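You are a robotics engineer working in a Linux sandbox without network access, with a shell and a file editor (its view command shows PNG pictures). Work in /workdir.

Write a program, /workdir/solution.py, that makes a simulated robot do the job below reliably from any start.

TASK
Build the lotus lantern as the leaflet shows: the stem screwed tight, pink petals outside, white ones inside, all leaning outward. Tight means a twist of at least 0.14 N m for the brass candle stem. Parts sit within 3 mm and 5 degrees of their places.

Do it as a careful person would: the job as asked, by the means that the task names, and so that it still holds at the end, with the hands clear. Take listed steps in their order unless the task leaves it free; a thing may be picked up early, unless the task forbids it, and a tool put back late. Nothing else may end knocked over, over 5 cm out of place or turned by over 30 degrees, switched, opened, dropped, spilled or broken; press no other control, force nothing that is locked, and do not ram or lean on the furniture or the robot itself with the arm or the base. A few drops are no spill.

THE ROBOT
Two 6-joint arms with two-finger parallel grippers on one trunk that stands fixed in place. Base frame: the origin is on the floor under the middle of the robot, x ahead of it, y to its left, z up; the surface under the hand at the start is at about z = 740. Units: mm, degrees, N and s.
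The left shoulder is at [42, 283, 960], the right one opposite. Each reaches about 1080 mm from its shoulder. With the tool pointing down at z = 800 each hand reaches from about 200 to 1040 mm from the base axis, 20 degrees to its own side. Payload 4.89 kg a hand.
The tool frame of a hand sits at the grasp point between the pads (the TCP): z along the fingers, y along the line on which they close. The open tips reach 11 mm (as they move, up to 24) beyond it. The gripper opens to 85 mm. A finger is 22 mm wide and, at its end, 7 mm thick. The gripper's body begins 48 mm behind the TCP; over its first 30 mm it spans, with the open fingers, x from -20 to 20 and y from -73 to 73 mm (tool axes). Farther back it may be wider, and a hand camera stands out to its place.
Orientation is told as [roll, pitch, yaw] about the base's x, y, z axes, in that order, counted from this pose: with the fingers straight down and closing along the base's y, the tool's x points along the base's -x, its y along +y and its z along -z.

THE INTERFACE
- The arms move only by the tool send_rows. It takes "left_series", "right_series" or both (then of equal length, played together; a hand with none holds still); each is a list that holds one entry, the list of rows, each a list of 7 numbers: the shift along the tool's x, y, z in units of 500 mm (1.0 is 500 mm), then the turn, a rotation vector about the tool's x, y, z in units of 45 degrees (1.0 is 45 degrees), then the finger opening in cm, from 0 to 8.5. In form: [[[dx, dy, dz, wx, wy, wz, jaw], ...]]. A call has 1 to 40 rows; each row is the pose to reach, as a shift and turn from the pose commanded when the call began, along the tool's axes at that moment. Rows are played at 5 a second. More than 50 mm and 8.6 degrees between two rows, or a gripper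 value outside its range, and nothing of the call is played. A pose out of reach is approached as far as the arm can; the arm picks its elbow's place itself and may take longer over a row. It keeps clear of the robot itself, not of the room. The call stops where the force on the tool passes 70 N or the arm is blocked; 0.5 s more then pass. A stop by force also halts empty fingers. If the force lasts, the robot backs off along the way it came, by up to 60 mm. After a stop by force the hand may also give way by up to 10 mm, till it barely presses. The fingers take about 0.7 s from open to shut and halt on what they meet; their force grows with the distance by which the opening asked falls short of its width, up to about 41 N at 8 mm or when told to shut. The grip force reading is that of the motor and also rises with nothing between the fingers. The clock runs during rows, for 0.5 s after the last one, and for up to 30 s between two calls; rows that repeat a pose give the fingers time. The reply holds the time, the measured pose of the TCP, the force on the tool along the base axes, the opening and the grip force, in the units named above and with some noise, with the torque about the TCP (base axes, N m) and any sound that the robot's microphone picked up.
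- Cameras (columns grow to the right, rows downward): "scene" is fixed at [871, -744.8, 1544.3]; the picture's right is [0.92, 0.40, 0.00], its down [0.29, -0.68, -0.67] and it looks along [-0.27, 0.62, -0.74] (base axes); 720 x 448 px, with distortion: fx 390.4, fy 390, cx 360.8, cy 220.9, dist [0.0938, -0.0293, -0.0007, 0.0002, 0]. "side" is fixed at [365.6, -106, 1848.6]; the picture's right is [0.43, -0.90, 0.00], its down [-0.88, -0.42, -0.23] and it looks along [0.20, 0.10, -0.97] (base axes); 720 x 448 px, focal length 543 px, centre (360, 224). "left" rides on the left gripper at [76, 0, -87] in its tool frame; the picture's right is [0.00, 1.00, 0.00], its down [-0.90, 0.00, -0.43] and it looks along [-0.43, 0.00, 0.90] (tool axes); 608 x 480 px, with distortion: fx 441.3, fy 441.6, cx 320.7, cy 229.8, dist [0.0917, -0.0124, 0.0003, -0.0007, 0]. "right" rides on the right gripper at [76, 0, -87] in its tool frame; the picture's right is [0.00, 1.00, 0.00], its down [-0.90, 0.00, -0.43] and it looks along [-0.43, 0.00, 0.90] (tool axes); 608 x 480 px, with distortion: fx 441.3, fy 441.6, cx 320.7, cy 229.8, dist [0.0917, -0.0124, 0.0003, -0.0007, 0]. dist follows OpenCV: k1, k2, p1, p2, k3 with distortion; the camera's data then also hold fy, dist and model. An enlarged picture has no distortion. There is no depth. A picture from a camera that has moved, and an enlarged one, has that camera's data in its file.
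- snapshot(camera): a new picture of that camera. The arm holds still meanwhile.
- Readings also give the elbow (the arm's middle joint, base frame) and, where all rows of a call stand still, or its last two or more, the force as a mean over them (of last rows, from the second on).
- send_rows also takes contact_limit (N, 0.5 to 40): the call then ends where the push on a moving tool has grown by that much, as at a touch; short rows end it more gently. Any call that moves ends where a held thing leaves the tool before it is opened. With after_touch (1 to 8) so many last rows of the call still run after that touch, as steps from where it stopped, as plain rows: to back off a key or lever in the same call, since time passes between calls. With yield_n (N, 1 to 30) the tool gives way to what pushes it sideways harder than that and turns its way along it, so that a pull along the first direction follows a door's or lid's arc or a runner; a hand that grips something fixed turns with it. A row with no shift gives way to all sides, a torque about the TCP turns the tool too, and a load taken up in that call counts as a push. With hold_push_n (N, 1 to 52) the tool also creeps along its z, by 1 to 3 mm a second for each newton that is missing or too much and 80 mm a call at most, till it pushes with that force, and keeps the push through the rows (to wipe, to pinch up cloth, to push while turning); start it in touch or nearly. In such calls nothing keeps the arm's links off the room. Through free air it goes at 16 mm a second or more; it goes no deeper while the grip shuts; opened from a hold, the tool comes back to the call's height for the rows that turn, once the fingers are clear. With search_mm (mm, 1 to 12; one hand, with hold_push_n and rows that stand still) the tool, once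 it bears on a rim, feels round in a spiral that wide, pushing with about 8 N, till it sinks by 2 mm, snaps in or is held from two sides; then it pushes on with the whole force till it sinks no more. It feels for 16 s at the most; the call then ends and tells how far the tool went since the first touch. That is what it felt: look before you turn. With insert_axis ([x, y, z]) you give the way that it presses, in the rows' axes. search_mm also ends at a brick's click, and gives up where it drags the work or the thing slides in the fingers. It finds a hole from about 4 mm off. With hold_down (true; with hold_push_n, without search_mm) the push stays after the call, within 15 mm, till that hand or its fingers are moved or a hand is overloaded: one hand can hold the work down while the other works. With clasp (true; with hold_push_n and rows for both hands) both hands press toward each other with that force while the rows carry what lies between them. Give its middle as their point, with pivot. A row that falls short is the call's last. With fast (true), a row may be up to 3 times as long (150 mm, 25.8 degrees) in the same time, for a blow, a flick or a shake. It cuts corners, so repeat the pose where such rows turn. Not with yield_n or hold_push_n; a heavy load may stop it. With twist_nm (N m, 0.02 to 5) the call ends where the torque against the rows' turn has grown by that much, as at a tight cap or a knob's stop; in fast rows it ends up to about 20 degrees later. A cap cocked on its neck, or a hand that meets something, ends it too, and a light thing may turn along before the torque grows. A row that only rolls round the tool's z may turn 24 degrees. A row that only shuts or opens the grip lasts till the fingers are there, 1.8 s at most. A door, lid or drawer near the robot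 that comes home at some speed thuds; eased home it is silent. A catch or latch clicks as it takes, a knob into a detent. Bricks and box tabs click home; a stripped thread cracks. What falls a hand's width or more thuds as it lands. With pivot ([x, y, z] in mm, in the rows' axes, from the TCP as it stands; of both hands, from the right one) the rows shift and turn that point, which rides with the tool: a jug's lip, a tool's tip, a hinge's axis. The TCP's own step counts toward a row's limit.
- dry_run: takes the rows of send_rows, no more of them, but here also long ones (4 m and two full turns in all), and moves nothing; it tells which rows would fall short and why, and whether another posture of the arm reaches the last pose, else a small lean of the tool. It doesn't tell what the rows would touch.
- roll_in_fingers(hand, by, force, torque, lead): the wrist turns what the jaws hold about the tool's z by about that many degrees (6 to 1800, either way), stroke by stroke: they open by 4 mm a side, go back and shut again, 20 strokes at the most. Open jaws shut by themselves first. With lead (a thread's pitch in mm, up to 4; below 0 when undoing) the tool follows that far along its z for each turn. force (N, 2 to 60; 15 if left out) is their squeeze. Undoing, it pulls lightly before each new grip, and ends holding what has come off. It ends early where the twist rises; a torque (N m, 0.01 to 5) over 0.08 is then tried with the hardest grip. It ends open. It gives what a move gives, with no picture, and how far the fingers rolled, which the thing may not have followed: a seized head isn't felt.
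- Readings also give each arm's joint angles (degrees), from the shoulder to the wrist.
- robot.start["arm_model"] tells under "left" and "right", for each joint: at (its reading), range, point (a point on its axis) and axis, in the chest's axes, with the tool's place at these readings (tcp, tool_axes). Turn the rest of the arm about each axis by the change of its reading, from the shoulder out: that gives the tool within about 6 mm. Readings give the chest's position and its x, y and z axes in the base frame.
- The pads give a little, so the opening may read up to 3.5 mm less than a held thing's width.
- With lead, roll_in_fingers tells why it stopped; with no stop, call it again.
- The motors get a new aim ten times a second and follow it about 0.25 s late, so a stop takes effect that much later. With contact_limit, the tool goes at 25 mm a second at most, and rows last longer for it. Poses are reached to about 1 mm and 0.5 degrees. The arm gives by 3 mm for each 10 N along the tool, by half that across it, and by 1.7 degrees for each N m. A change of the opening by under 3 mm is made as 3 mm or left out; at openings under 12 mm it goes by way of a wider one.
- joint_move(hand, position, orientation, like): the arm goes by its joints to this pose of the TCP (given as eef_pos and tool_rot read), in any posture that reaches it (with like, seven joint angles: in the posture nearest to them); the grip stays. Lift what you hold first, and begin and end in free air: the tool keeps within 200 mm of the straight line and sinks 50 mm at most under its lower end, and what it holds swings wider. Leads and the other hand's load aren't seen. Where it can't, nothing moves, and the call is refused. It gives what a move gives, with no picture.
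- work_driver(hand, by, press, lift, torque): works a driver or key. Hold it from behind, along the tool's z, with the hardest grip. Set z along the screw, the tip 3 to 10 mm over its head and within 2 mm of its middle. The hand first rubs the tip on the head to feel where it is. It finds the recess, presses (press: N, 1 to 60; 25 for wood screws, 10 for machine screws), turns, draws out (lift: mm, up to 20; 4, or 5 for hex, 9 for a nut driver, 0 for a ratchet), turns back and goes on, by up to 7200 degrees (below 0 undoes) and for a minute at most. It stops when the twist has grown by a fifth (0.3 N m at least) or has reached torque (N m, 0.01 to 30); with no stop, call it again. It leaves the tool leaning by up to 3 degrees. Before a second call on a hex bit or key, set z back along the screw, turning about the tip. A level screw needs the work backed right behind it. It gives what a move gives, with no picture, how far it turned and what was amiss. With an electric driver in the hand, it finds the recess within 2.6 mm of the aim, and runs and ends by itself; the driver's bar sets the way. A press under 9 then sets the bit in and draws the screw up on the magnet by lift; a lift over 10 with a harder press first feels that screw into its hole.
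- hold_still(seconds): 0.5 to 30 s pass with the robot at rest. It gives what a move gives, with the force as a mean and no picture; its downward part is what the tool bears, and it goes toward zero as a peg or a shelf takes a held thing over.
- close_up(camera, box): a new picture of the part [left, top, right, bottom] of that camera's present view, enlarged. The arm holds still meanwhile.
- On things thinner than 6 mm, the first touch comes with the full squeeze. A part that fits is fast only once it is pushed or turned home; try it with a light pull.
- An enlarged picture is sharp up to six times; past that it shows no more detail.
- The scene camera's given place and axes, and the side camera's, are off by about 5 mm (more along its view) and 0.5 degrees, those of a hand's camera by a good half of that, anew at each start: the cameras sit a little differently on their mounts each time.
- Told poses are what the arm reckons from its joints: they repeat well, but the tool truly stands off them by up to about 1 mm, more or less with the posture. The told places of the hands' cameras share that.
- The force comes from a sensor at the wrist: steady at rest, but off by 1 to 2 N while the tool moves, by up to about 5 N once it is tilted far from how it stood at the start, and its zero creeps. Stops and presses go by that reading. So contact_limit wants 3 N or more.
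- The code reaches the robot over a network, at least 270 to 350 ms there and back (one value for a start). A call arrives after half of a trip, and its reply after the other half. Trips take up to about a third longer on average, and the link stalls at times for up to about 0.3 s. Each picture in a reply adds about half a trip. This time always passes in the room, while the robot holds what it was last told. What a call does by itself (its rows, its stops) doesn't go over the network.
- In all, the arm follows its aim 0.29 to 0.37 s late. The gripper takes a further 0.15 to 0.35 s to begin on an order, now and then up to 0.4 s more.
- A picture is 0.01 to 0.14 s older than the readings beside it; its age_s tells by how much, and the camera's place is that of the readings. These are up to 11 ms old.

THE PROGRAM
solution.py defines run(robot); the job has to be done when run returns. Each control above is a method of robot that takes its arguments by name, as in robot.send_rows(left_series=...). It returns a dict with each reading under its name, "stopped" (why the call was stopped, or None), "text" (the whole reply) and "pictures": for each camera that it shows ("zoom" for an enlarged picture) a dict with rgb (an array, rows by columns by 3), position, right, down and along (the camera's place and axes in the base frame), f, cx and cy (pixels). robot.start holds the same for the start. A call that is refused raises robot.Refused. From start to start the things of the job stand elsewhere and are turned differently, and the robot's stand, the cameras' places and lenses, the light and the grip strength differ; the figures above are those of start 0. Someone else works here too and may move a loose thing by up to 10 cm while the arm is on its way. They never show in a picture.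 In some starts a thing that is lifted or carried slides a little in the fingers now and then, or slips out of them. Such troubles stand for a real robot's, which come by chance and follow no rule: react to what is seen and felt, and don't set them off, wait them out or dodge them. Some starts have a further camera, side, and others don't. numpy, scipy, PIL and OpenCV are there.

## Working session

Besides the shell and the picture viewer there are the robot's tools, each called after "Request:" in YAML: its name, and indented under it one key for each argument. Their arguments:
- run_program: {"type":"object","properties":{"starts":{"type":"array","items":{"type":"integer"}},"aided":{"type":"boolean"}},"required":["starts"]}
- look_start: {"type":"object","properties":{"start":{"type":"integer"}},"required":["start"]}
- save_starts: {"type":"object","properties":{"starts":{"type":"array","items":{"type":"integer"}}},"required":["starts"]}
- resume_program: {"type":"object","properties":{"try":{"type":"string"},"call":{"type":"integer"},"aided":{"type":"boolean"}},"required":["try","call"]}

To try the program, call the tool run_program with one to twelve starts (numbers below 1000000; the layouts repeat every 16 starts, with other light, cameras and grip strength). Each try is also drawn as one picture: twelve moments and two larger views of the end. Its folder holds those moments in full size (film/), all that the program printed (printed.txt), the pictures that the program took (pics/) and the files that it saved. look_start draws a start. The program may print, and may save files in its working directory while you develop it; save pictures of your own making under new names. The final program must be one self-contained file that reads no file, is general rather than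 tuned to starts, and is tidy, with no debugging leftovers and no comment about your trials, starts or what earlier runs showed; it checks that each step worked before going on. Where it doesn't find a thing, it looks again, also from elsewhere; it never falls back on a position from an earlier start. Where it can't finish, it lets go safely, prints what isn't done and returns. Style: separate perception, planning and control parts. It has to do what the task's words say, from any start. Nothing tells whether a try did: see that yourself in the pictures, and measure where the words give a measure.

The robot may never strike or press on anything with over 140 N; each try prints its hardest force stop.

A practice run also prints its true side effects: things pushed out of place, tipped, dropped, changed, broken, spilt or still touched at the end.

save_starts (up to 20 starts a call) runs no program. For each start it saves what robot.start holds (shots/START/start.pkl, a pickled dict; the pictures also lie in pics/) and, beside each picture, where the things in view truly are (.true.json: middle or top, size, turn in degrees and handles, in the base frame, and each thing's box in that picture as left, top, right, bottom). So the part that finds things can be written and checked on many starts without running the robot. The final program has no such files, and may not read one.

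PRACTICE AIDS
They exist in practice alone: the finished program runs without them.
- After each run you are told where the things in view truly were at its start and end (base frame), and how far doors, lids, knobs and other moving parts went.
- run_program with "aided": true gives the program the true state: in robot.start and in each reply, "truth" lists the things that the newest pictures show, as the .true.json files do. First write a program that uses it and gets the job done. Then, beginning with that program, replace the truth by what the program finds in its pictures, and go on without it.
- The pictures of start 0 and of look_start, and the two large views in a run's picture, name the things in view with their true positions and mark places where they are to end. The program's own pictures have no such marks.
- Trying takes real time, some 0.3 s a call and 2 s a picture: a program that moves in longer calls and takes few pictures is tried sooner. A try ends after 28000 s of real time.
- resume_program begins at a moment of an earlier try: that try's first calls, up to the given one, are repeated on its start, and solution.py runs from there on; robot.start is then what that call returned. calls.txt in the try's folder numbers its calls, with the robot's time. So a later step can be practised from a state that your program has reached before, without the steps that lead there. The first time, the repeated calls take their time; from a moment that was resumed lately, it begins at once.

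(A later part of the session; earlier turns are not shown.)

View /workdir/v/hand0.png

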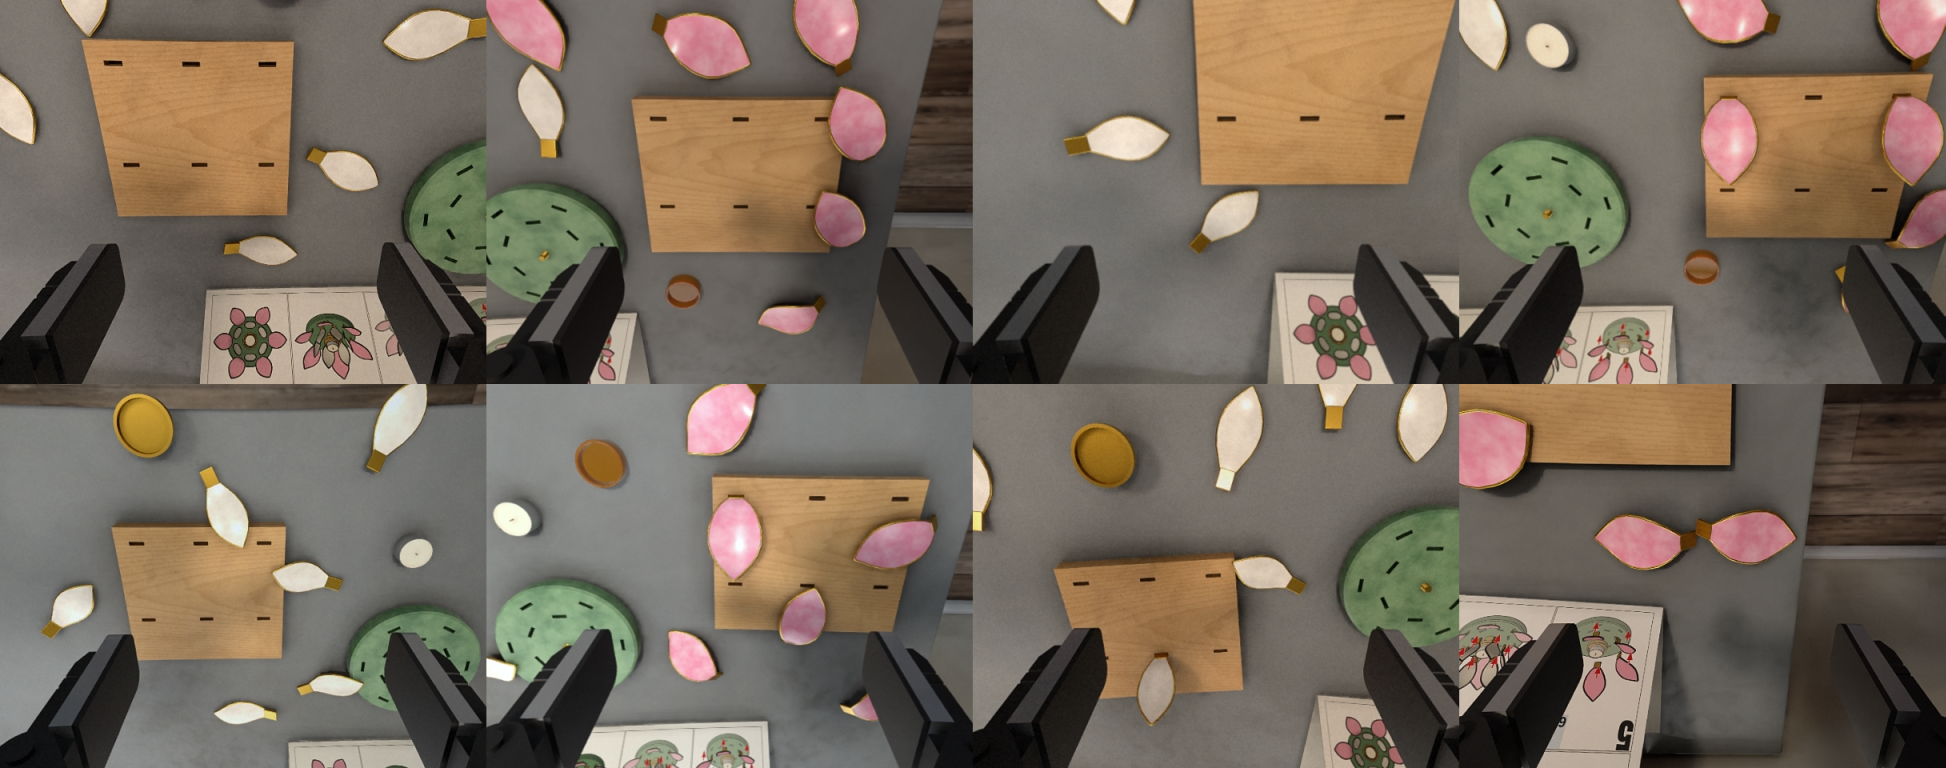

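```bash
mkdir -p /workdir/dev; cd /workdir; cat > dev/explib.py <<'EOF'
import numpy as np, cv2, pickle, time
from scipy.spatial.transform import Rotation as Rot
R0=np.diag([-1.,1.,-1.])
def rpy2R(a): return Rot.from_euler('xyz',a,degrees=True).as_matrix()@R0
def R2rpy(R): return Rot.from_matrix(R@R0).as_euler('xyz',degrees=True)
def unit(v): v=np.array(v,float); return v/np.linalg.norm(v)
CAMP=np.array([76.,0,-87]); CAMR=np.array([[0,1,0],[-0.9025,0,-0.4305],[-0.4305,0,0.9025]]).T
class Arm:
    def __init__(s,robot,hand,r):
        s.robot=robot; s.hand=hand; s.sync(r); s.jaw=r[hand+'_width']
    def sync(s,r):
        s.p=np.array(r[s.hand+'_eef_pos'],float); s.R=rpy2R(r[s.hand+'_tool_rot']); s.r=r
    def rows(s,p,R,jaw,step=45,ang=8):
        d=s.R.T@(np.array(p)-s.p); w=Rot.from_matrix(s.R.T@R).as_rotvec(degrees=True)
        n=int(max(1,np.ceil(np.linalg.norm(d)/step),np.ceil(np.linalg.norm(w)/ang)))
        return [list(map(float,[*(d*k/n/500),*(w*k/n/45),jaw/10])) for k in range(1,n+1)]
    def go(s,p,R=None,jaw=None,step=45,ang=8,hold=0,**kw):
        R=s.R if R is None else R; jaw=s.jaw if jaw is None else jaw
        rows=s.rows(p,R,jaw,step,ang); rows+= [rows[-1]]*hold
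        r=s.robot.send_rows(**{s.hand+'_series':[rows]},**kw)
        s.jaw=jaw
        s.r=r
        err=np.linalg.norm(np.array(r[s.hand+'_eef_pos'])-p)
        if r['stopped'] or err>5:
            print('STOP',r['stopped'],err); s.sync(r)
        else: s.p=np.array(p,float); s.R=R
        return r
def look_pose(target,direction,dist,downhint):
    z=unit(direction); y=unit(np.array(downhint)-z*np.dot(downhint,z)); x=np.cross(y,z)
    Rc=np.array([x,y,z]).T; R=Rc@np.linalg.inv(CAMR); R=Rot.from_matrix(R).as_matrix()
    return np.array(target)-z*dist-R@CAMP,R
def project(pic,P):
    d=np.atleast_2d(P)-pic['position']; z=d@pic['along']; x=d@pic['right']/z; y=d@pic['down']/z
    if 'dist' in pic:
        k1,k2,p1,p2,k3=pic['dist']; r2=x*x+y*y; g=1+k1*r2+k2*r2*r2+k3*r2**3
        x,y=x*g+2*p1*x*y+p2*(r2+2*x*x),y*g+p1*(r2+2*y*y)+2*p2*x*y
    return np.c_[pic['cx']+pic['f']*x,pic['cy']+pic.get('fy',pic['f'])*y]
def save(name,pic,extra=None):
    cv2.imwrite(name+'.png',pic['rgb'][:,:,::-1]); pickle.dump((pic,extra),open(name+'.pkl','wb'))
EOF
cat > dev/e1.py <<'EOF'
def run(robot):
    s=robot.start
    print(s['truth'])
    L=Arm(robot,'left',s); R=Arm(robot,'right',s)
    r=robot.close_up(camera='side',box=[370,0,650,200]); save('leaf_side',r['pictures']['zoom']); print(r['text']); print({k:v for k,v in r['pictures']['zoom'].items() if k!='rgb'})
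    p,Q=look_pose([900,-130,850],[0.7,0,-0.7],420,[0.7,0,0.7]); print(p,R2rpy(Q))
    L.go([450,400,1100])
    r=R.go(p,Q); print(r['text'],list(r['pictures']))
    r=robot.snapshot(camera='right'); save('leaf',r['pictures']['right']); print(r['text'])
    for i,b in enumerate([[0,0,304,240],[304,0,608,240],[100,100,404,340],[204,100,508,340]]):
        r=robot.close_up(camera='right',box=b); save('leaf%d'%i,r['pictures']['zoom'])
    def views(A,name,t,dirs,dist,half):
        for i,(d,h) in enumerate(dirs):
            p,Q=look_pose(t,d,dist,h)
            print(name,i,p.round(),R2rpy(Q).round())
            A.go([*A.p[:2],max(A.p[2],950)])
            A.go([*p[:2],max(p[2],950)],Q)
            r=A.go(p,Q,hold=1)
            pic=robot.snapshot(camera=A.hand)['pictures'][A.hand]
            u,v=project(pic,t)[0]
            r=robot.close_up(camera=A.hand,box=[int(u-half*1.27),int(v-half),int(u+half*1.27),int(v+half)]); save('%s%d'%(name,i),r['pictures']['zoom'],r.get('truth'))
    views(R,'base',[703,-14,756],[([0.43,0,-0.9],[1,0,0]),([0,0,-1],[1,0,0])],300,140)
    views(R,'stem',[451,-251,758],[([0,0,-1],[1,0,0]),([0.8,0,-0.6],[0,0,1])],260,70)
    R.go([*R.p[:2],1000]); R.go([500,-400,1050],R0)
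EOF
cat dev/explib.py dev/e1.py > solution.py
```

```text
(no output)
```

Request:
run_program:
  starts: [0]
  aided: true

```text
start 0: the program ran to its end; ended at 33 s after 30 calls; force stops 0; side effects: none; picture: runs/002_start0/film.png
truly, at the start (base frame, mm): lantern base middle [703.0, -14.0, 756.0], turned 96.0 degrees; amber glass liner middle [779.0, 142.0, 748.0], turned 57.0 degrees; tall tealight middle [456.0, -327.0, 750.0], turned -15.0 degrees; pink petal middle [661.0, 338.0, 752.0], turned 120.0 degrees; pink petal middle [821.0, 291.0, 742.0], turned -153.0 degrees; pink petal middle [445.0, 22.0, 742.0], turned -72.0 degrees; pink petal middle [466.0, 183.0, 742.0], turned -22.0 degrees; pink petal middle [449.0, 302.0, 742.0], turned 119.0 degrees; pink petal middle [547.0, 342.0, 752.0], turned 118.0 degrees; white petal middle [537.0, 11.0, 746.0], turned -92.0 degrees; white petal middle [467.0, -433.0, 746.0], turned 84.0 degrees; white petal middle [577.0, -534.0, 746.0], turned 105.0 degrees; white petal middle [767.0, -272.0, 746.0], turned 170.0 degrees; white petal middle [514.0, -105.0, 746.0], turned 7.0 degrees; white petal middle [653.0, -176.0, 746.0], turned 152.0 degrees; brass candle stem middle [451.0, -251.0, 758.0], turned -130.0 degrees
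truly, at the end (base frame, mm): lantern base middle [703.0, -14.0, 756.0], turned 96.0 degrees; amber glass liner middle [779.0, 142.0, 748.0], turned 57.0 degrees; tall tealight middle [456.0, -327.0, 750.0], turned -15.0 degrees; pink petal middle [661.0, 338.0, 752.0], turned 120.0 degrees; pink petal middle [821.0, 291.0, 742.0], turned -153.0 degrees; pink petal middle [445.0, 22.0, 742.0], turned -72.0 degrees; pink petal middle [466.0, 183.0, 742.0], turned -22.0 degrees; pink petal middle [449.0, 302.0, 742.0], turned 119.0 degrees; pink petal middle [547.0, 342.0, 752.0], turned 118.0 degrees; white petal middle [537.0, 11.0, 746.0], turned -92.0 degrees; white petal middle [467.0, -433.0, 746.0], turned 84.0 degrees; white petal middle [577.0, -534.0, 746.0], turned 105.0 degrees; white petal middle [767.0, -272.0, 746.0], turned 170.0 degrees; white petal middle [514.0, -105.0, 746.0], turned 7.0 degrees; white petal middle [653.0, -176.0, 746.0], turned 152.0 degrees; brass candle stem middle [451.0, -251.0, 758.0], turned -130.0 degrees
ilt': 48, 'foot_top_z': [691.0, 792.0]}, {'name': 'pink petal', 'centre': [547.0, 342.0, 752.0], 'size': [54.0, 69.0, 75.0], 'yaw': 118.0, 'tilt': 35, 'foot_top_z': [702.0, 803.0]}, {'name': 'white petal', 'centre': [537.0, 11.0, 746.0], 'size': [42.0, 25.0, 93.0], 'yaw': -92.0, 'tilt': 109, 'foot_top_z': [718.0, 773.0]}, {'name': 'white petal', 'centre': [467.0, -433.0, 746.0], 'size': [42.0, 25.0, 93.0], 'yaw': 84.0, 'tilt': 109, 'foot_top_z': [718.0, 773.0]}, {'name': 'white petal', 'centre': [577.0, -534.0, 746.0], 'size': [42.0, 25.0, 93.0], 'yaw': 105.0, 'tilt': 109, 'foot_top_z': [718.0, 773.0]}, {'name': 'white petal', 'centre': [767.0, -272.0, 746.0], 'size': [42.0, 25.0, 93.0], 'yaw': 170.0, 'tilt': 109, 'foot_top_z':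 [718.0, 773.0]}, {'name': 'white petal', 'centre': [514.0, -105.0, 746.0], 'size': [42.0, 25.0, 93.0], 'yaw': 7.0, 'tilt': 109, 'foot_top_z': [718.0, 773.0]}, {'name': 'white petal', 'centre': [653.0, -176.0, 746.0], 'size': [42.0, 25.0, 93.0], 'yaw': 152.0, 'tilt': 109, 'foot_top_z': [718.0, 773.0]}, {'name': 'brass candle stem', 'centre': [451.0, -251.0, 758.0], 'size': [55.0, 55.0, 36.0], 'yaw': -130.0, 'tilt': 0, 'foot_top_z': [740.0, 776.0]}]
2.24 times; it has an f, cx and cy of its own
{'position': array([ 365.6, -106. , 1848.6]), 'right': array([ 0.4334, -0.9012,  0.    ]), 'down': array([-0.8779, -0.4222, -0.2262]), 'along': array([ 0.2038,  0.098 , -0.9741]), 'f': 1216.6, 'cx': 24.0, 'cy': 501.8, 'age_s': 0.122}
[ 703.69558951 -130.         1090.34167126] [  0.         -19.49847008   0.        ]
time_s: 4.1
left_eef_pos: [449.8, 399.8, 1100.2]
left_tool_rot: [0.0, 0.0, 0.0]
left_ft_force: [0.1, -0.8, 0.2]
left_ft_torque: [0.11, 0.02, 0.0]
left_width: 85.0
left_grip_force: 0.0
left_joint angles: [-17.1, -17.1, 0.0, 110.6, 93.5, 90.0, -17.1]
left_elbow: [-57.1, 376.9, 1365.9]
right_eef_pos: [704.3, -129.2, 1090.6]
right_tool_rot: [-0.1, -19.2, -0.2]
right_ft_force: [-0.5, -1.6, 0.5]
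right_ft_torque: [0.24, -0.03, 0.1]
right_width: 85.0
right_grip_force: 0.0
right_joint angles: [15.1, 19.4, 0.0, 81.4, 119.3, 95.1, 14.5]
right_elbow: [195.1, -376.2, 1361.0]
right joints allow a turn about the tool's z of: [160.0, -190.0]
chest position: [0.0, -0.0, 959.8]
chest axes: [[1.0, 0.0001, 0.0], [-0.0001, 1.0, 0.0001], [0.0, -0.0001, 1.0]] []
taken
base 0 [650. -14. 940.] [ 0. -0.  0.]
base 1 [734. -14. 945.] [ 0. 26.  0.]
stem 0 [ 482. -251.  907.] [ 0. 26.  0.]
stem 1 [ 351. -251.  872.] [  0. -28.   0.]
STOP None 13.35595791251699
```

```bash
cd /workdir; ls runs/002_start0 runs/002_start0/*/ | head -80; cat runs/002_start0/calls.txt | cut -c1-200 | head -20
```

```text
runs/002_start0:
base0.pkl
base0.png
base1.pkl
base1.png
calls.txt
film
film.png
leaf.pkl
leaf.png
leaf0.pkl
leaf0.png
leaf1.pkl
leaf1.png
leaf2.pkl
leaf2.png
leaf3.pkl
leaf3.png
leaf_side.pkl
leaf_side.png
pics
printed.txt
solution.py
stem0.pkl
stem0.png
stem1.pkl
stem1.png

runs/002_start0/film/:
00_0s.png
01_5s.png
02_5s.png
03_10s.png
04_10s.png
05_17s.png
06_17s.png
07_23s.png
08_23s.png
09_28s.png
10_28s.png
11_33s.png

runs/002_start0/pics/:
000_left.json
000_left.png
000_right.json
000_right.png
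000_scene.json
000_scene.png
000_side.json
000_side.png
001_zoom.json
001_zoom.png
004_right.json
004_right.png
005_zoom.json
005_zoom.png
006_zoom.json
006_zoom.png
008_zoom.json
008_zoom.png
009_zoom.json
009_zoom.png
014_right.json
014_right.png
015_zoom.json
015_zoom.png
020_right.json
020_right.png
021_zoom.json
021_zoom.png
026_right.json
026_right.png
027_zoom.json
027_zoom.png
032_right.json
032_right.png
033_zoom.json
033_zoom.png
1 0.2 s close_up
2 2.2 s send_rows
3 4.1 s send_rows
4 4.4 s snapshot
5 4.8 s close_up
6 5.2 s close_up
7 5.7 s close_up
8 6.1 s close_up
9 7.4 s send_rows
10 9.2 s send_rows
11 10.5 s send_rows
12 10.8 s snapshot
13 11.2 s close_up
14 12.4 s send_rows
15 15.0 s send_rows
16 17.1 s send_rows
17 17.4 s snapshot
18 17.8 s close_up
19 19.0 s send_rows
20 21.6 s send_rows
```

View /workdir/runs/002_start0/leaf_side.png

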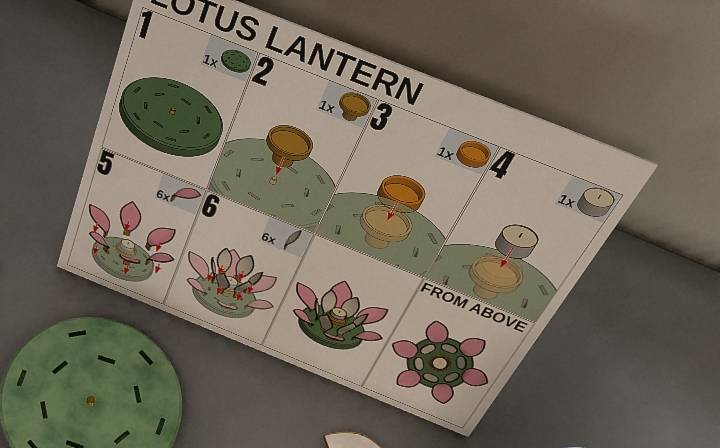

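```bash
cd /workdir; cat > dev/mont.py <<'EOF'
import sys,cv2,numpy as np
out=sys.argv[1]; cols=int(sys.argv[2]); fs=sys.argv[3:]
sc=1.0
if fs[0].startswith('x'): sc=float(fs[0][1:]); fs=fs[1:]
ims=[cv2.imread(f) for f in fs]
h=max(i.shape[0] for i in ims); w=max(i.shape[1] for i in ims)
rows=(len(ims)+cols-1)//cols
M=np.zeros((rows*h,cols*w,3),np.uint8)
for k,(i,f) in enumerate(zip(ims,fs)):
    i=i.copy(); cv2.putText(i,f.split('/')[-1][:-4],(4,int(16/sc)),0,0.5/sc,(0,255,255),max(1,int(1/sc)))
    M[k//cols*h:k//cols*h+i.shape[0],k%cols*w:k%cols*w+i.shape[1]]=i
if sc!=1: M=cv2.resize(M,None,fx=sc,fy=sc,interpolation=cv2.INTER_AREA)
cv2.imwrite(out,M); print(M.shape)
EOF
cd runs/002_start0; python3 ../../dev/mont.py ../../v/a.png 3 leaf.png leaf2.png base0.png base1.png stem0.png stem1.png
```

```text
(960, 1824, 3)
```

View /workdir/v/a.png

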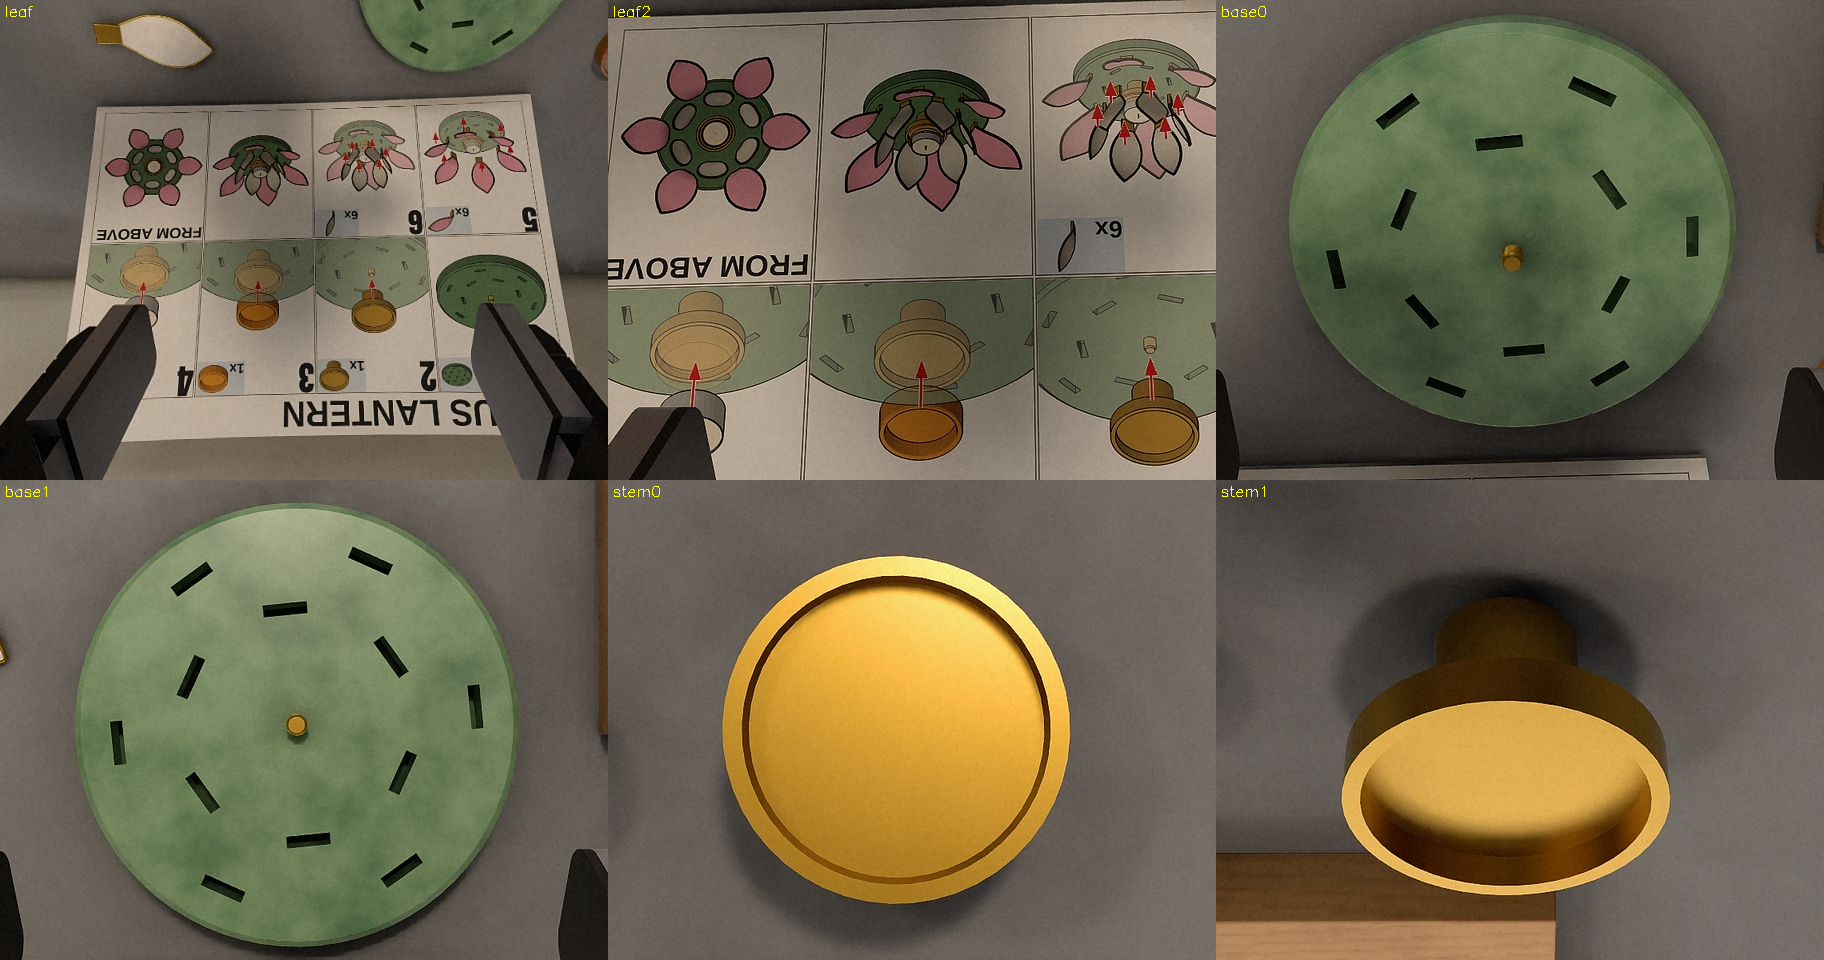

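```bash
cd /workdir; cat > dev/e2.py <<'EOF'
def run(robot):
    s=robot.start
    L=Arm(robot,'left',s); R=Arm(robot,'right',s)
    def views(A,name,t,dirs,dist,half):
        for i,(az,el) in enumerate(dirs):
            a,e=np.radians([az,el]); d=np.array([np.cos(a)*np.cos(e),np.sin(a)*np.cos(e),-np.sin(e)]); h=np.array([np.cos(a)*np.sin(e),np.sin(a)*np.sin(e),np.cos(e)])
            p,Q=look_pose(t,d,dist,h)
            print(name,i,p.round(),R2rpy(Q).round())
            A.go([*A.p[:2],max(A.p[2],930)])
            A.go([*p[:2],max(p[2],930)],Q)
            r=A.go(p,Q,hold=1)
            pp=np.array(r[A.hand+'_eef_pos']); QQ=rpy2R(r[A.hand+'_tool_rot'])
            c=(QQ@CAMR).T@(np.array(t)-pp-QQ@CAMP); u,v=320.7+441.3*c[0]/c[2],229.8+441.3*c[1]/c[2]
            r=robot.close_up(camera=A.hand,box=[int(u-half*1.27),int(v-half),int(u+half*1.27),int(v+half)]); save('%s%d'%(name,i),r['pictures']['zoom'],r.get('truth'))
        A.go([*A.p[:2],max(A.p[2],950)])
    R.go([500,-500,1050])
    views(L,'ps',[571,306,785],[(0,90),(0,30),(-45,30),(-90,22),(0,60),(90,22),(135,35)],280,85)
    L.go(L.p,rpy2R([0,0,60]));L.go(L.p,R0)
    views(L,'pl',[463,338,748],[(0,90),(30,25),(-60,25),(-30,50),(100,30)],280,90)
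    views(L,'pr',[536,230,760],[(0,90),(30,25),(-60,25)],280,90)
    L.go([500,500,1050],R0)
    views(R,'ws',[762,-362,800],[(0,90),(0,25),(45,25),(94,18),(-86,18)],280,85)
    R.go(R.p,R0)
    views(R,'wl',[544,-539,746],[(0,90),(0,25),(86,25),(-94,25),(45,50)],280,90)
    views(R,'wr',[643,-232,751],[(0,90),(-27,25),(60,30)],280,90)
    views(R,'li',[484,-10,748],[(0,90),(0,35)],260,60)
    views(R,'te',[555,64,750],[(0,90),(0,35)],260,60)
EOF
cat dev/explib.py dev/e2.py > solution.py
```

```text
(no output)
```

Request:
run_program:
  starts: [3]

```text
start 3: the program crashed; ended at 0 s after 1 calls; force stops 0; side effects: none; picture: runs/003_start3/film.png
truly, at the start (base frame, mm): lantern base middle [647.0, -65.0, 756.0], turned -90.0 degrees; amber glass liner middle [484.0, -10.0, 748.0], turned 127.0 degrees; tall tealight middle [555.0, 64.0, 750.0], turned -69.0 degrees; pink petal middle [571.0, 306.0, 781.0], turned -90.0 degrees; pink petal middle [463.0, 338.0, 742.0], turned 123.0 degrees; pink petal middle [536.0, 230.0, 752.0], turned -62.0 degrees; pink petal middle [774.0, 349.0, 742.0], turned -7.0 degrees; pink petal middle [781.0, 249.0, 742.0], turned 180.0 degrees; pink petal middle [699.0, 125.0, 752.0], turned 28.0 degrees; white petal middle [472.0, -100.0, 746.0], turned 97.0 degrees; white petal middle [440.0, -181.0, 746.0], turned -92.0 degrees; white petal middle [544.0, -539.0, 746.0], turned -94.0 degrees; white petal middle [498.0, -272.0, 746.0], turned -107.0 degrees; white petal middle [762.0, -362.0, 792.0], turned -86.0 degrees; white petal middle [643.0, -232.0, 751.0], turned -27.0 degrees; brass candle stem middle [510.0, -393.0, 758.0], turned 23.0 degrees
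truly, at the end (base frame, mm): lantern base middle [647.0, -65.0, 756.0], turned -90.0 degrees; amber glass liner middle [484.0, -10.0, 748.0], turned 127.0 degrees; tall tealight middle [555.0, 64.0, 750.0], turned -69.0 degrees; pink petal middle [571.0, 306.0, 781.0], turned -90.0 degrees; pink petal middle [463.0, 338.0, 742.0], turned 123.0 degrees; pink petal middle [536.0, 230.0, 752.0], turned -62.0 degrees; pink petal middle [774.0, 349.0, 742.0], turned -7.0 degrees; pink petal middle [781.0, 249.0, 742.0], turned 180.0 degrees; pink petal middle [699.0, 125.0, 752.0], turned 28.0 degrees; white petal middle [472.0, -100.0, 746.0], turned 97.0 degrees; white petal middle [440.0, -181.0, 746.0], turned -92.0 degrees; white petal middle [544.0, -539.0, 746.0], turned -94.0 degrees; white petal middle [498.0, -272.0, 746.0], turned -107.0 degrees; white petal middle [762.0, -362.0, 792.0], turned -86.0 degrees; white petal middle [643.0, -232.0, 751.0], turned -27.0 degrees; brass candle stem middle [510.0, -393.0, 758.0], turned 23.0 degrees
Traceback (most recent call last):
  File "solution.py", line 55, in run
    R.go([500,-500,1050])
    ~~~~^^^^^^^^^^^^^^^^^
  File "solution.py", line 20, in go
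    r=s.robot.send_rows(**{s.hand+'_series':[rows]},**kw)
Refused: 8.52 is not a number from 0 to 8.5
```

```bash
cd /workdir; sed -i "s/s.jaw=r\[hand+'_width'\]/s.jaw=min(85,r[hand+'_width'])/" dev/explib.py; cat dev/explib.py dev/e2.py > solution.py
```

```text
(no output)
```

Request:
run_program:
  starts: [3]
  aided: true

```text
start 3: the program ran to its end; ended at 224 s after 141 calls; force stops 0; side effects: none; picture: runs/004_start3/film.png
truly, at the start (base frame, mm): lantern base middle [647.0, -65.0, 756.0], turned -90.0 degrees; amber glass liner middle [484.0, -10.0, 748.0], turned 127.0 degrees; tall tealight middle [555.0, 64.0, 750.0], turned -69.0 degrees; pink petal middle [571.0, 306.0, 781.0], turned -90.0 degrees; pink petal middle [463.0, 338.0, 742.0], turned 123.0 degrees; pink petal middle [536.0, 230.0, 752.0], turned -62.0 degrees; pink petal middle [774.0, 349.0, 742.0], turned -7.0 degrees; pink petal middle [781.0, 249.0, 742.0], turned 180.0 degrees; pink petal middle [699.0, 125.0, 752.0], turned 28.0 degrees; white petal middle [472.0, -100.0, 746.0], turned 97.0 degrees; white petal middle [440.0, -181.0, 746.0], turned -92.0 degrees; white petal middle [544.0, -539.0, 746.0], turned -94.0 degrees; white petal middle [498.0, -272.0, 746.0], turned -107.0 degrees; white petal middle [762.0, -362.0, 792.0], turned -86.0 degrees; white petal middle [643.0, -232.0, 751.0], turned -27.0 degrees; brass candle stem middle [510.0, -393.0, 758.0], turned 23.0 degrees
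truly, at the end (base frame, mm): lantern base middle [647.0, -65.0, 756.0], turned -90.0 degrees; amber glass liner middle [484.0, -10.0, 748.0], turned 127.0 degrees; tall tealight middle [555.0, 64.0, 750.0], turned -69.0 degrees; pink petal middle [571.0, 306.0, 781.0], turned -90.0 degrees; pink petal middle [463.0, 338.0, 742.0], turned 123.0 degrees; pink petal middle [536.0, 230.0, 752.0], turned -62.0 degrees; pink petal middle [774.0, 349.0, 742.0], turned -7.0 degrees; pink petal middle [781.0, 249.0, 742.0], turned 180.0 degrees; pink petal middle [699.0, 125.0, 752.0], turned 28.0 degrees; white petal middle [472.0, -100.0, 746.0], turned 97.0 degrees; white petal middle [440.0, -181.0, 746.0], turned -92.0 degrees; white petal middle [544.0, -539.0, 746.0], turned -94.0 degrees; white petal middle [498.0, -272.0, 746.0], turned -107.0 degrees; white petal middle [762.0, -362.0, 792.0], turned -86.0 degrees; white petal middle [643.0, -232.0, 751.0], turned -27.0 degrees; brass candle stem middle [510.0, -393.0, 758.0], turned 23.0 degrees
ps 0 [602. 306. 954.] [ 0. 26.  0.]
ps 1 [440. 306. 896.] [  0. -34.   0.]
ps 2 [479. 398. 896.] [  0. -34. -45.]
ps 3 [571. 451. 877.] [  0. -42. -90.]
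ps 4 [514. 306. 947.] [ 0. -4.  0.]
ps 5 [571. 161. 877.] [ -0. -42.  90.]
ps 6 [656. 221. 907.] [  0. -29. 135.]
pl 0 [494. 338. 917.] [ 0. 26.  0.]
pl 1 [342. 268. 848.] [ -0. -39.  30.]
STOP None 8.759994042679311
pl 2 [393. 459. 848.] [ -0. -39. -60.]
STOP None 179.16478893309326
STOP None 197.16951992350252
pl 3 [390. 380. 897.] [  0. -14. -30.]
STOP None 102.43711649389805
STOP None 107.65855002260815
pl 4 [486. 209. 859.] [  0. -34. 100.]
pr 0 [567. 230. 929.] [ 0. 26.  0.]
pr 1 [415. 160. 860.] [ -0. -39.  30.]
pr 2 [466. 351. 860.] [ -0. -39. -60.]
ws 0 [ 793. -362.  969.] [ 0. 26.  0.]
ws 1 [ 622. -362.  900.] [  0. -39.   0.]
ws 2 [ 663. -461.  900.] [ -0. -39.  45.]
ws 3 [ 773. -513.  882.] [  0. -46.  94.]
ws 4 [ 751. -211.  882.] [  0. -46. -86.]
wl 0 [ 575. -539.  915.] [ 0. 26.  0.]
wl 1 [ 404. -539.  846.] [  0. -39.   0.]
STOP None 84.96123490878662
wl 2 [ 534. -678.  846.] [  0. -39.  86.]
wl 3 [ 554. -400.  846.] [  0. -39. -94.]
wl 4 [ 484. -599.  895.] [ -0. -14.  45.]
wr 0 [ 674. -232.  920.] [ 0. 26.  0.]
wr 1 [ 518. -169.  851.] [  0. -39. -27.]
wr 2 [ 578. -345.  862.] [ -0. -34.  60.]
li 0 [515. -10. 897.] [ 0. 26.  0.]
li 1 [380. -10. 859.] [  0. -29.   0.]
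te 0 [586.  64. 899.] [ 0. 26.  0.]
te 1 [451.  64. 861.] [  0. -29.   0.]
```

```bash
cd /workdir/runs/004_start3; python3 ../../dev/mont.py ../../v/a.png 4 x0.75 ps?.png pl0.png pl1.png pr?.png;  python3 ../../dev/mont.py ../../v/b.png 4 x0.75 ws?.png wl[0234].png wr[01].png li1.png
```

```text
(1080, 1824, 3)
(1080, 1824, 3)
```

View /workdir/v/a.png

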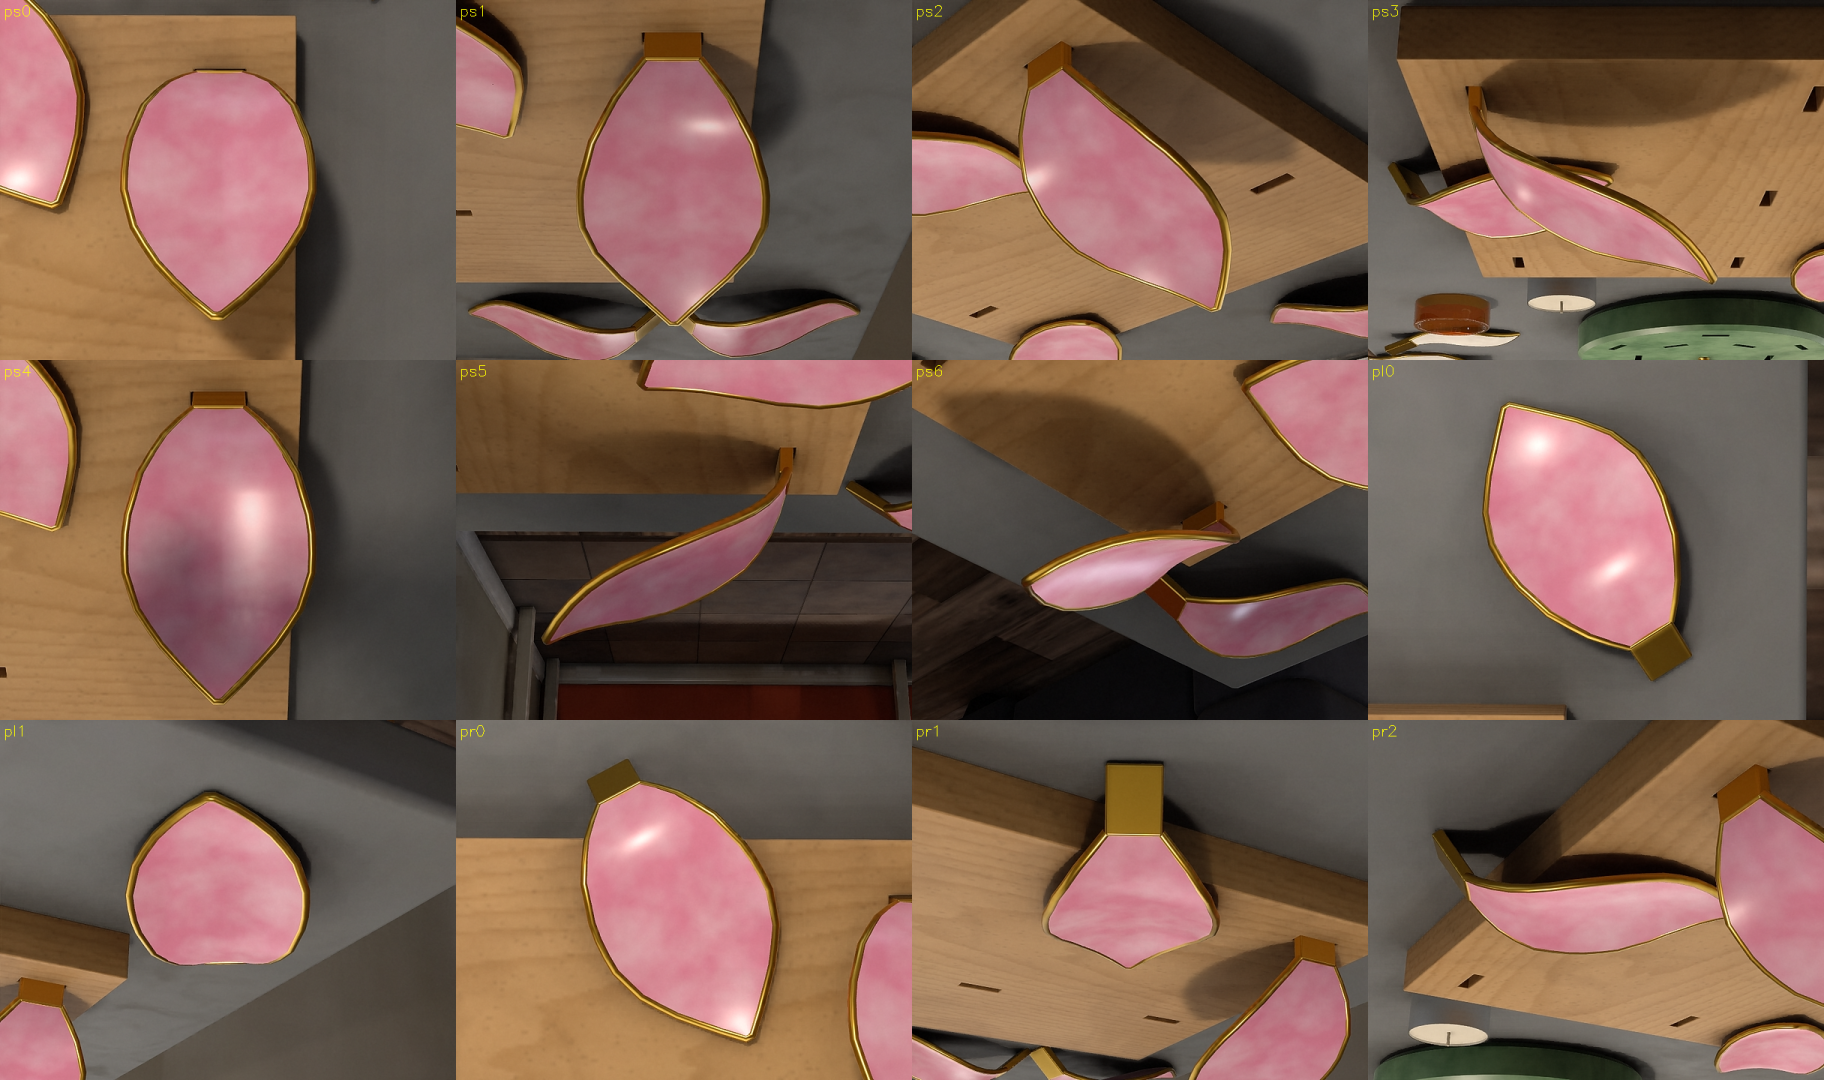

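View /workdir/v/b.png

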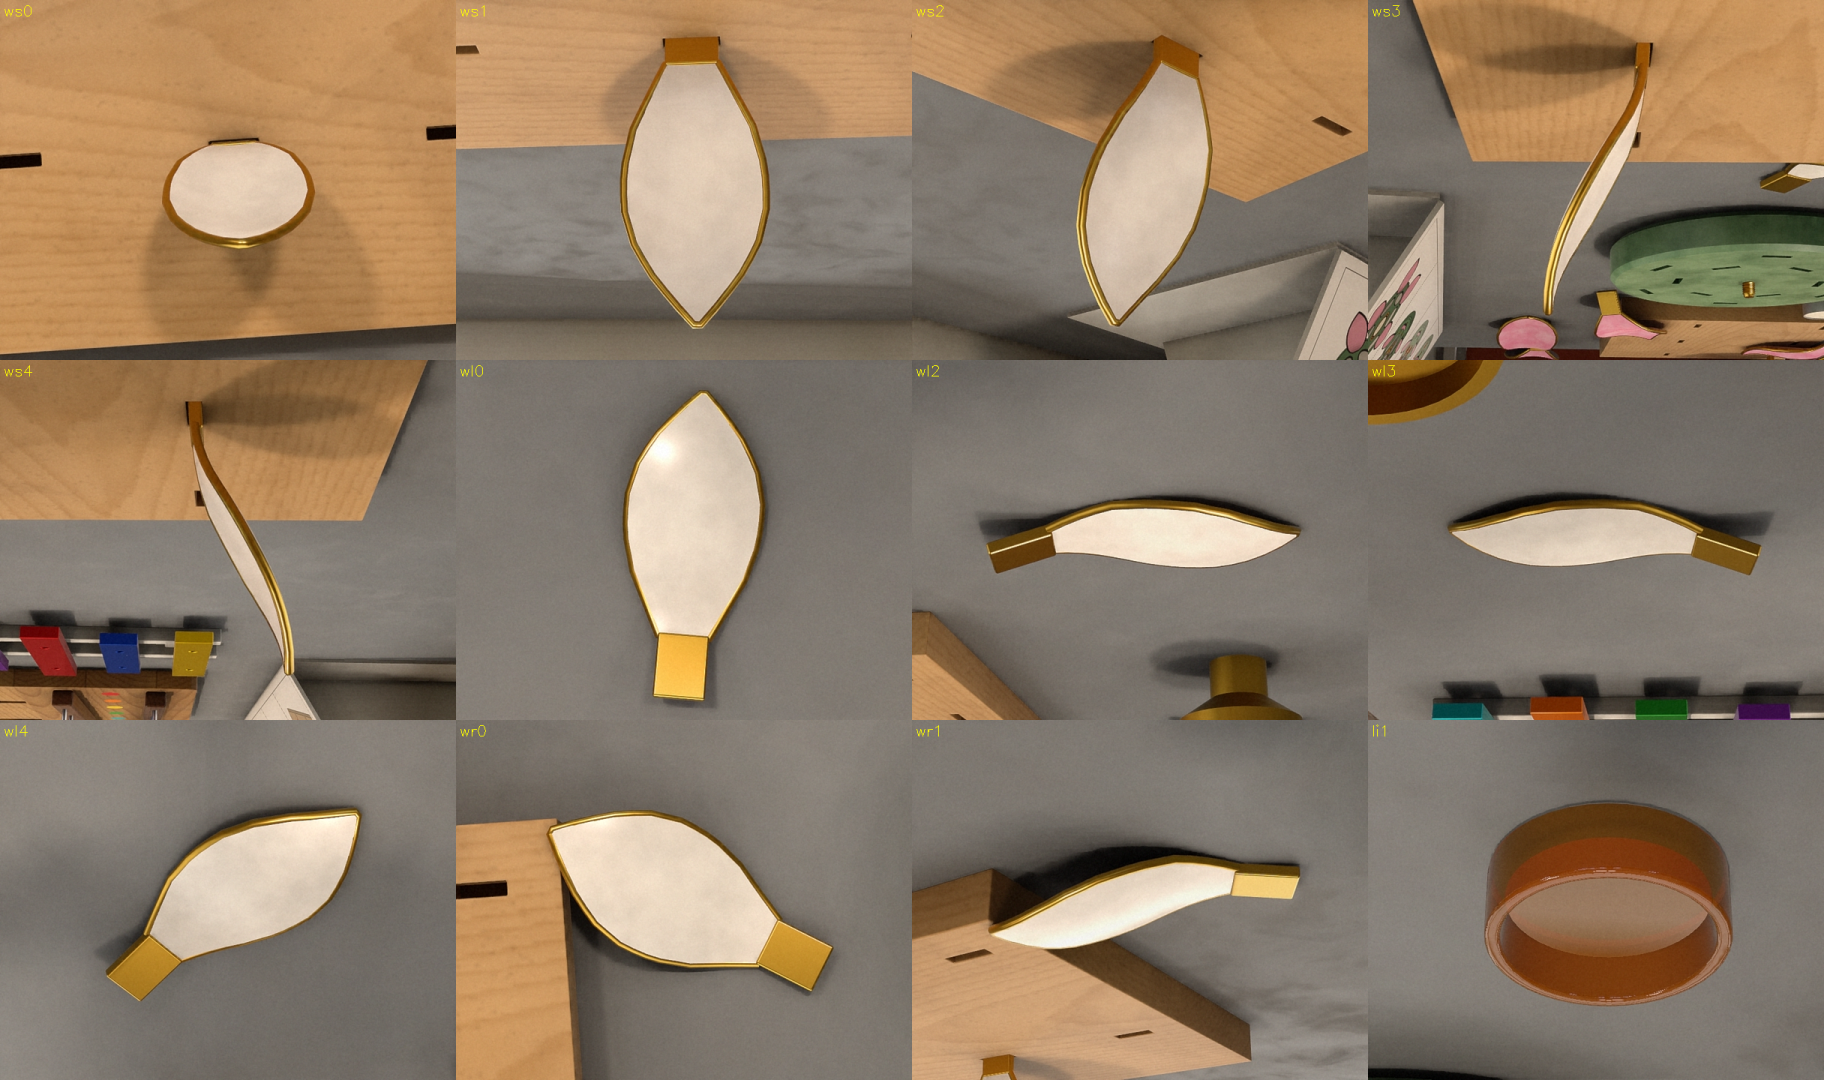

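```bash
cd /workdir/runs/004_start3; python3 -c "
import cv2,numpy as np
a=cv2.imread('ps4.png')[20:470,140:440]; b=cv2.imread('ws1.png')[20:470,190:450]; c=cv2.imread('ws3.png')[20:470,200:420]
cv2.imwrite('../../v/a.png',cv2.resize(np.hstack([a,b,c]),None,fx=2.2,fy=2.2,interpolation=cv2.INTER_CUBIC))
"; cat pics/*_zoom.json | head -c 900
```

```text
{"position": [570.8, 306.4, 1065.0], "right": [0.001, 1.0, -0.002], "down": [1.0, -0.001, -0.0004], "along": [-0.0004, -0.002, -1.0], "f": 1249.1, "cx": 305.7, "cy": 242.2, "age_s": 0.038}{"position": [328.4, 306.6, 923.9], "right": [0.003, 1.0, -0.0003], "down": [0.5008, -0.0013, 0.8656], "along": [0.8656, -0.0027, -0.5008], "f": 1248.6, "cx": 302.9, "cy": 242.2, "age_s": 0.049}{"position": [399.6, 477.9, 924.5], "right": [0.7099, 0.7043, 0.0001], "down": [0.3534, -0.3563, 0.865], "along": [0.6092, -0.614, -0.5018], "f": 1249.1, "cx": 302.9, "cy": 239.3, "age_s": 0.024}{"position": [571.4, 565.4, 889.0], "right": [1.0, -0.0002, 0.0024], "down": [-0.0023, -0.3722, 0.9281], "along": [0.0008, -0.9281, -0.3722], "f": 1249.1, "cx": 305.7, "cy": 245.0, "age_s": 0.051}{"position": [430.8, 305.9, 1026.4], "right": [0.0027, 1.0, 0.0009], "down": [0.8657, -0.0028, 0.5006], "along": [0.5006, -0.00
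```

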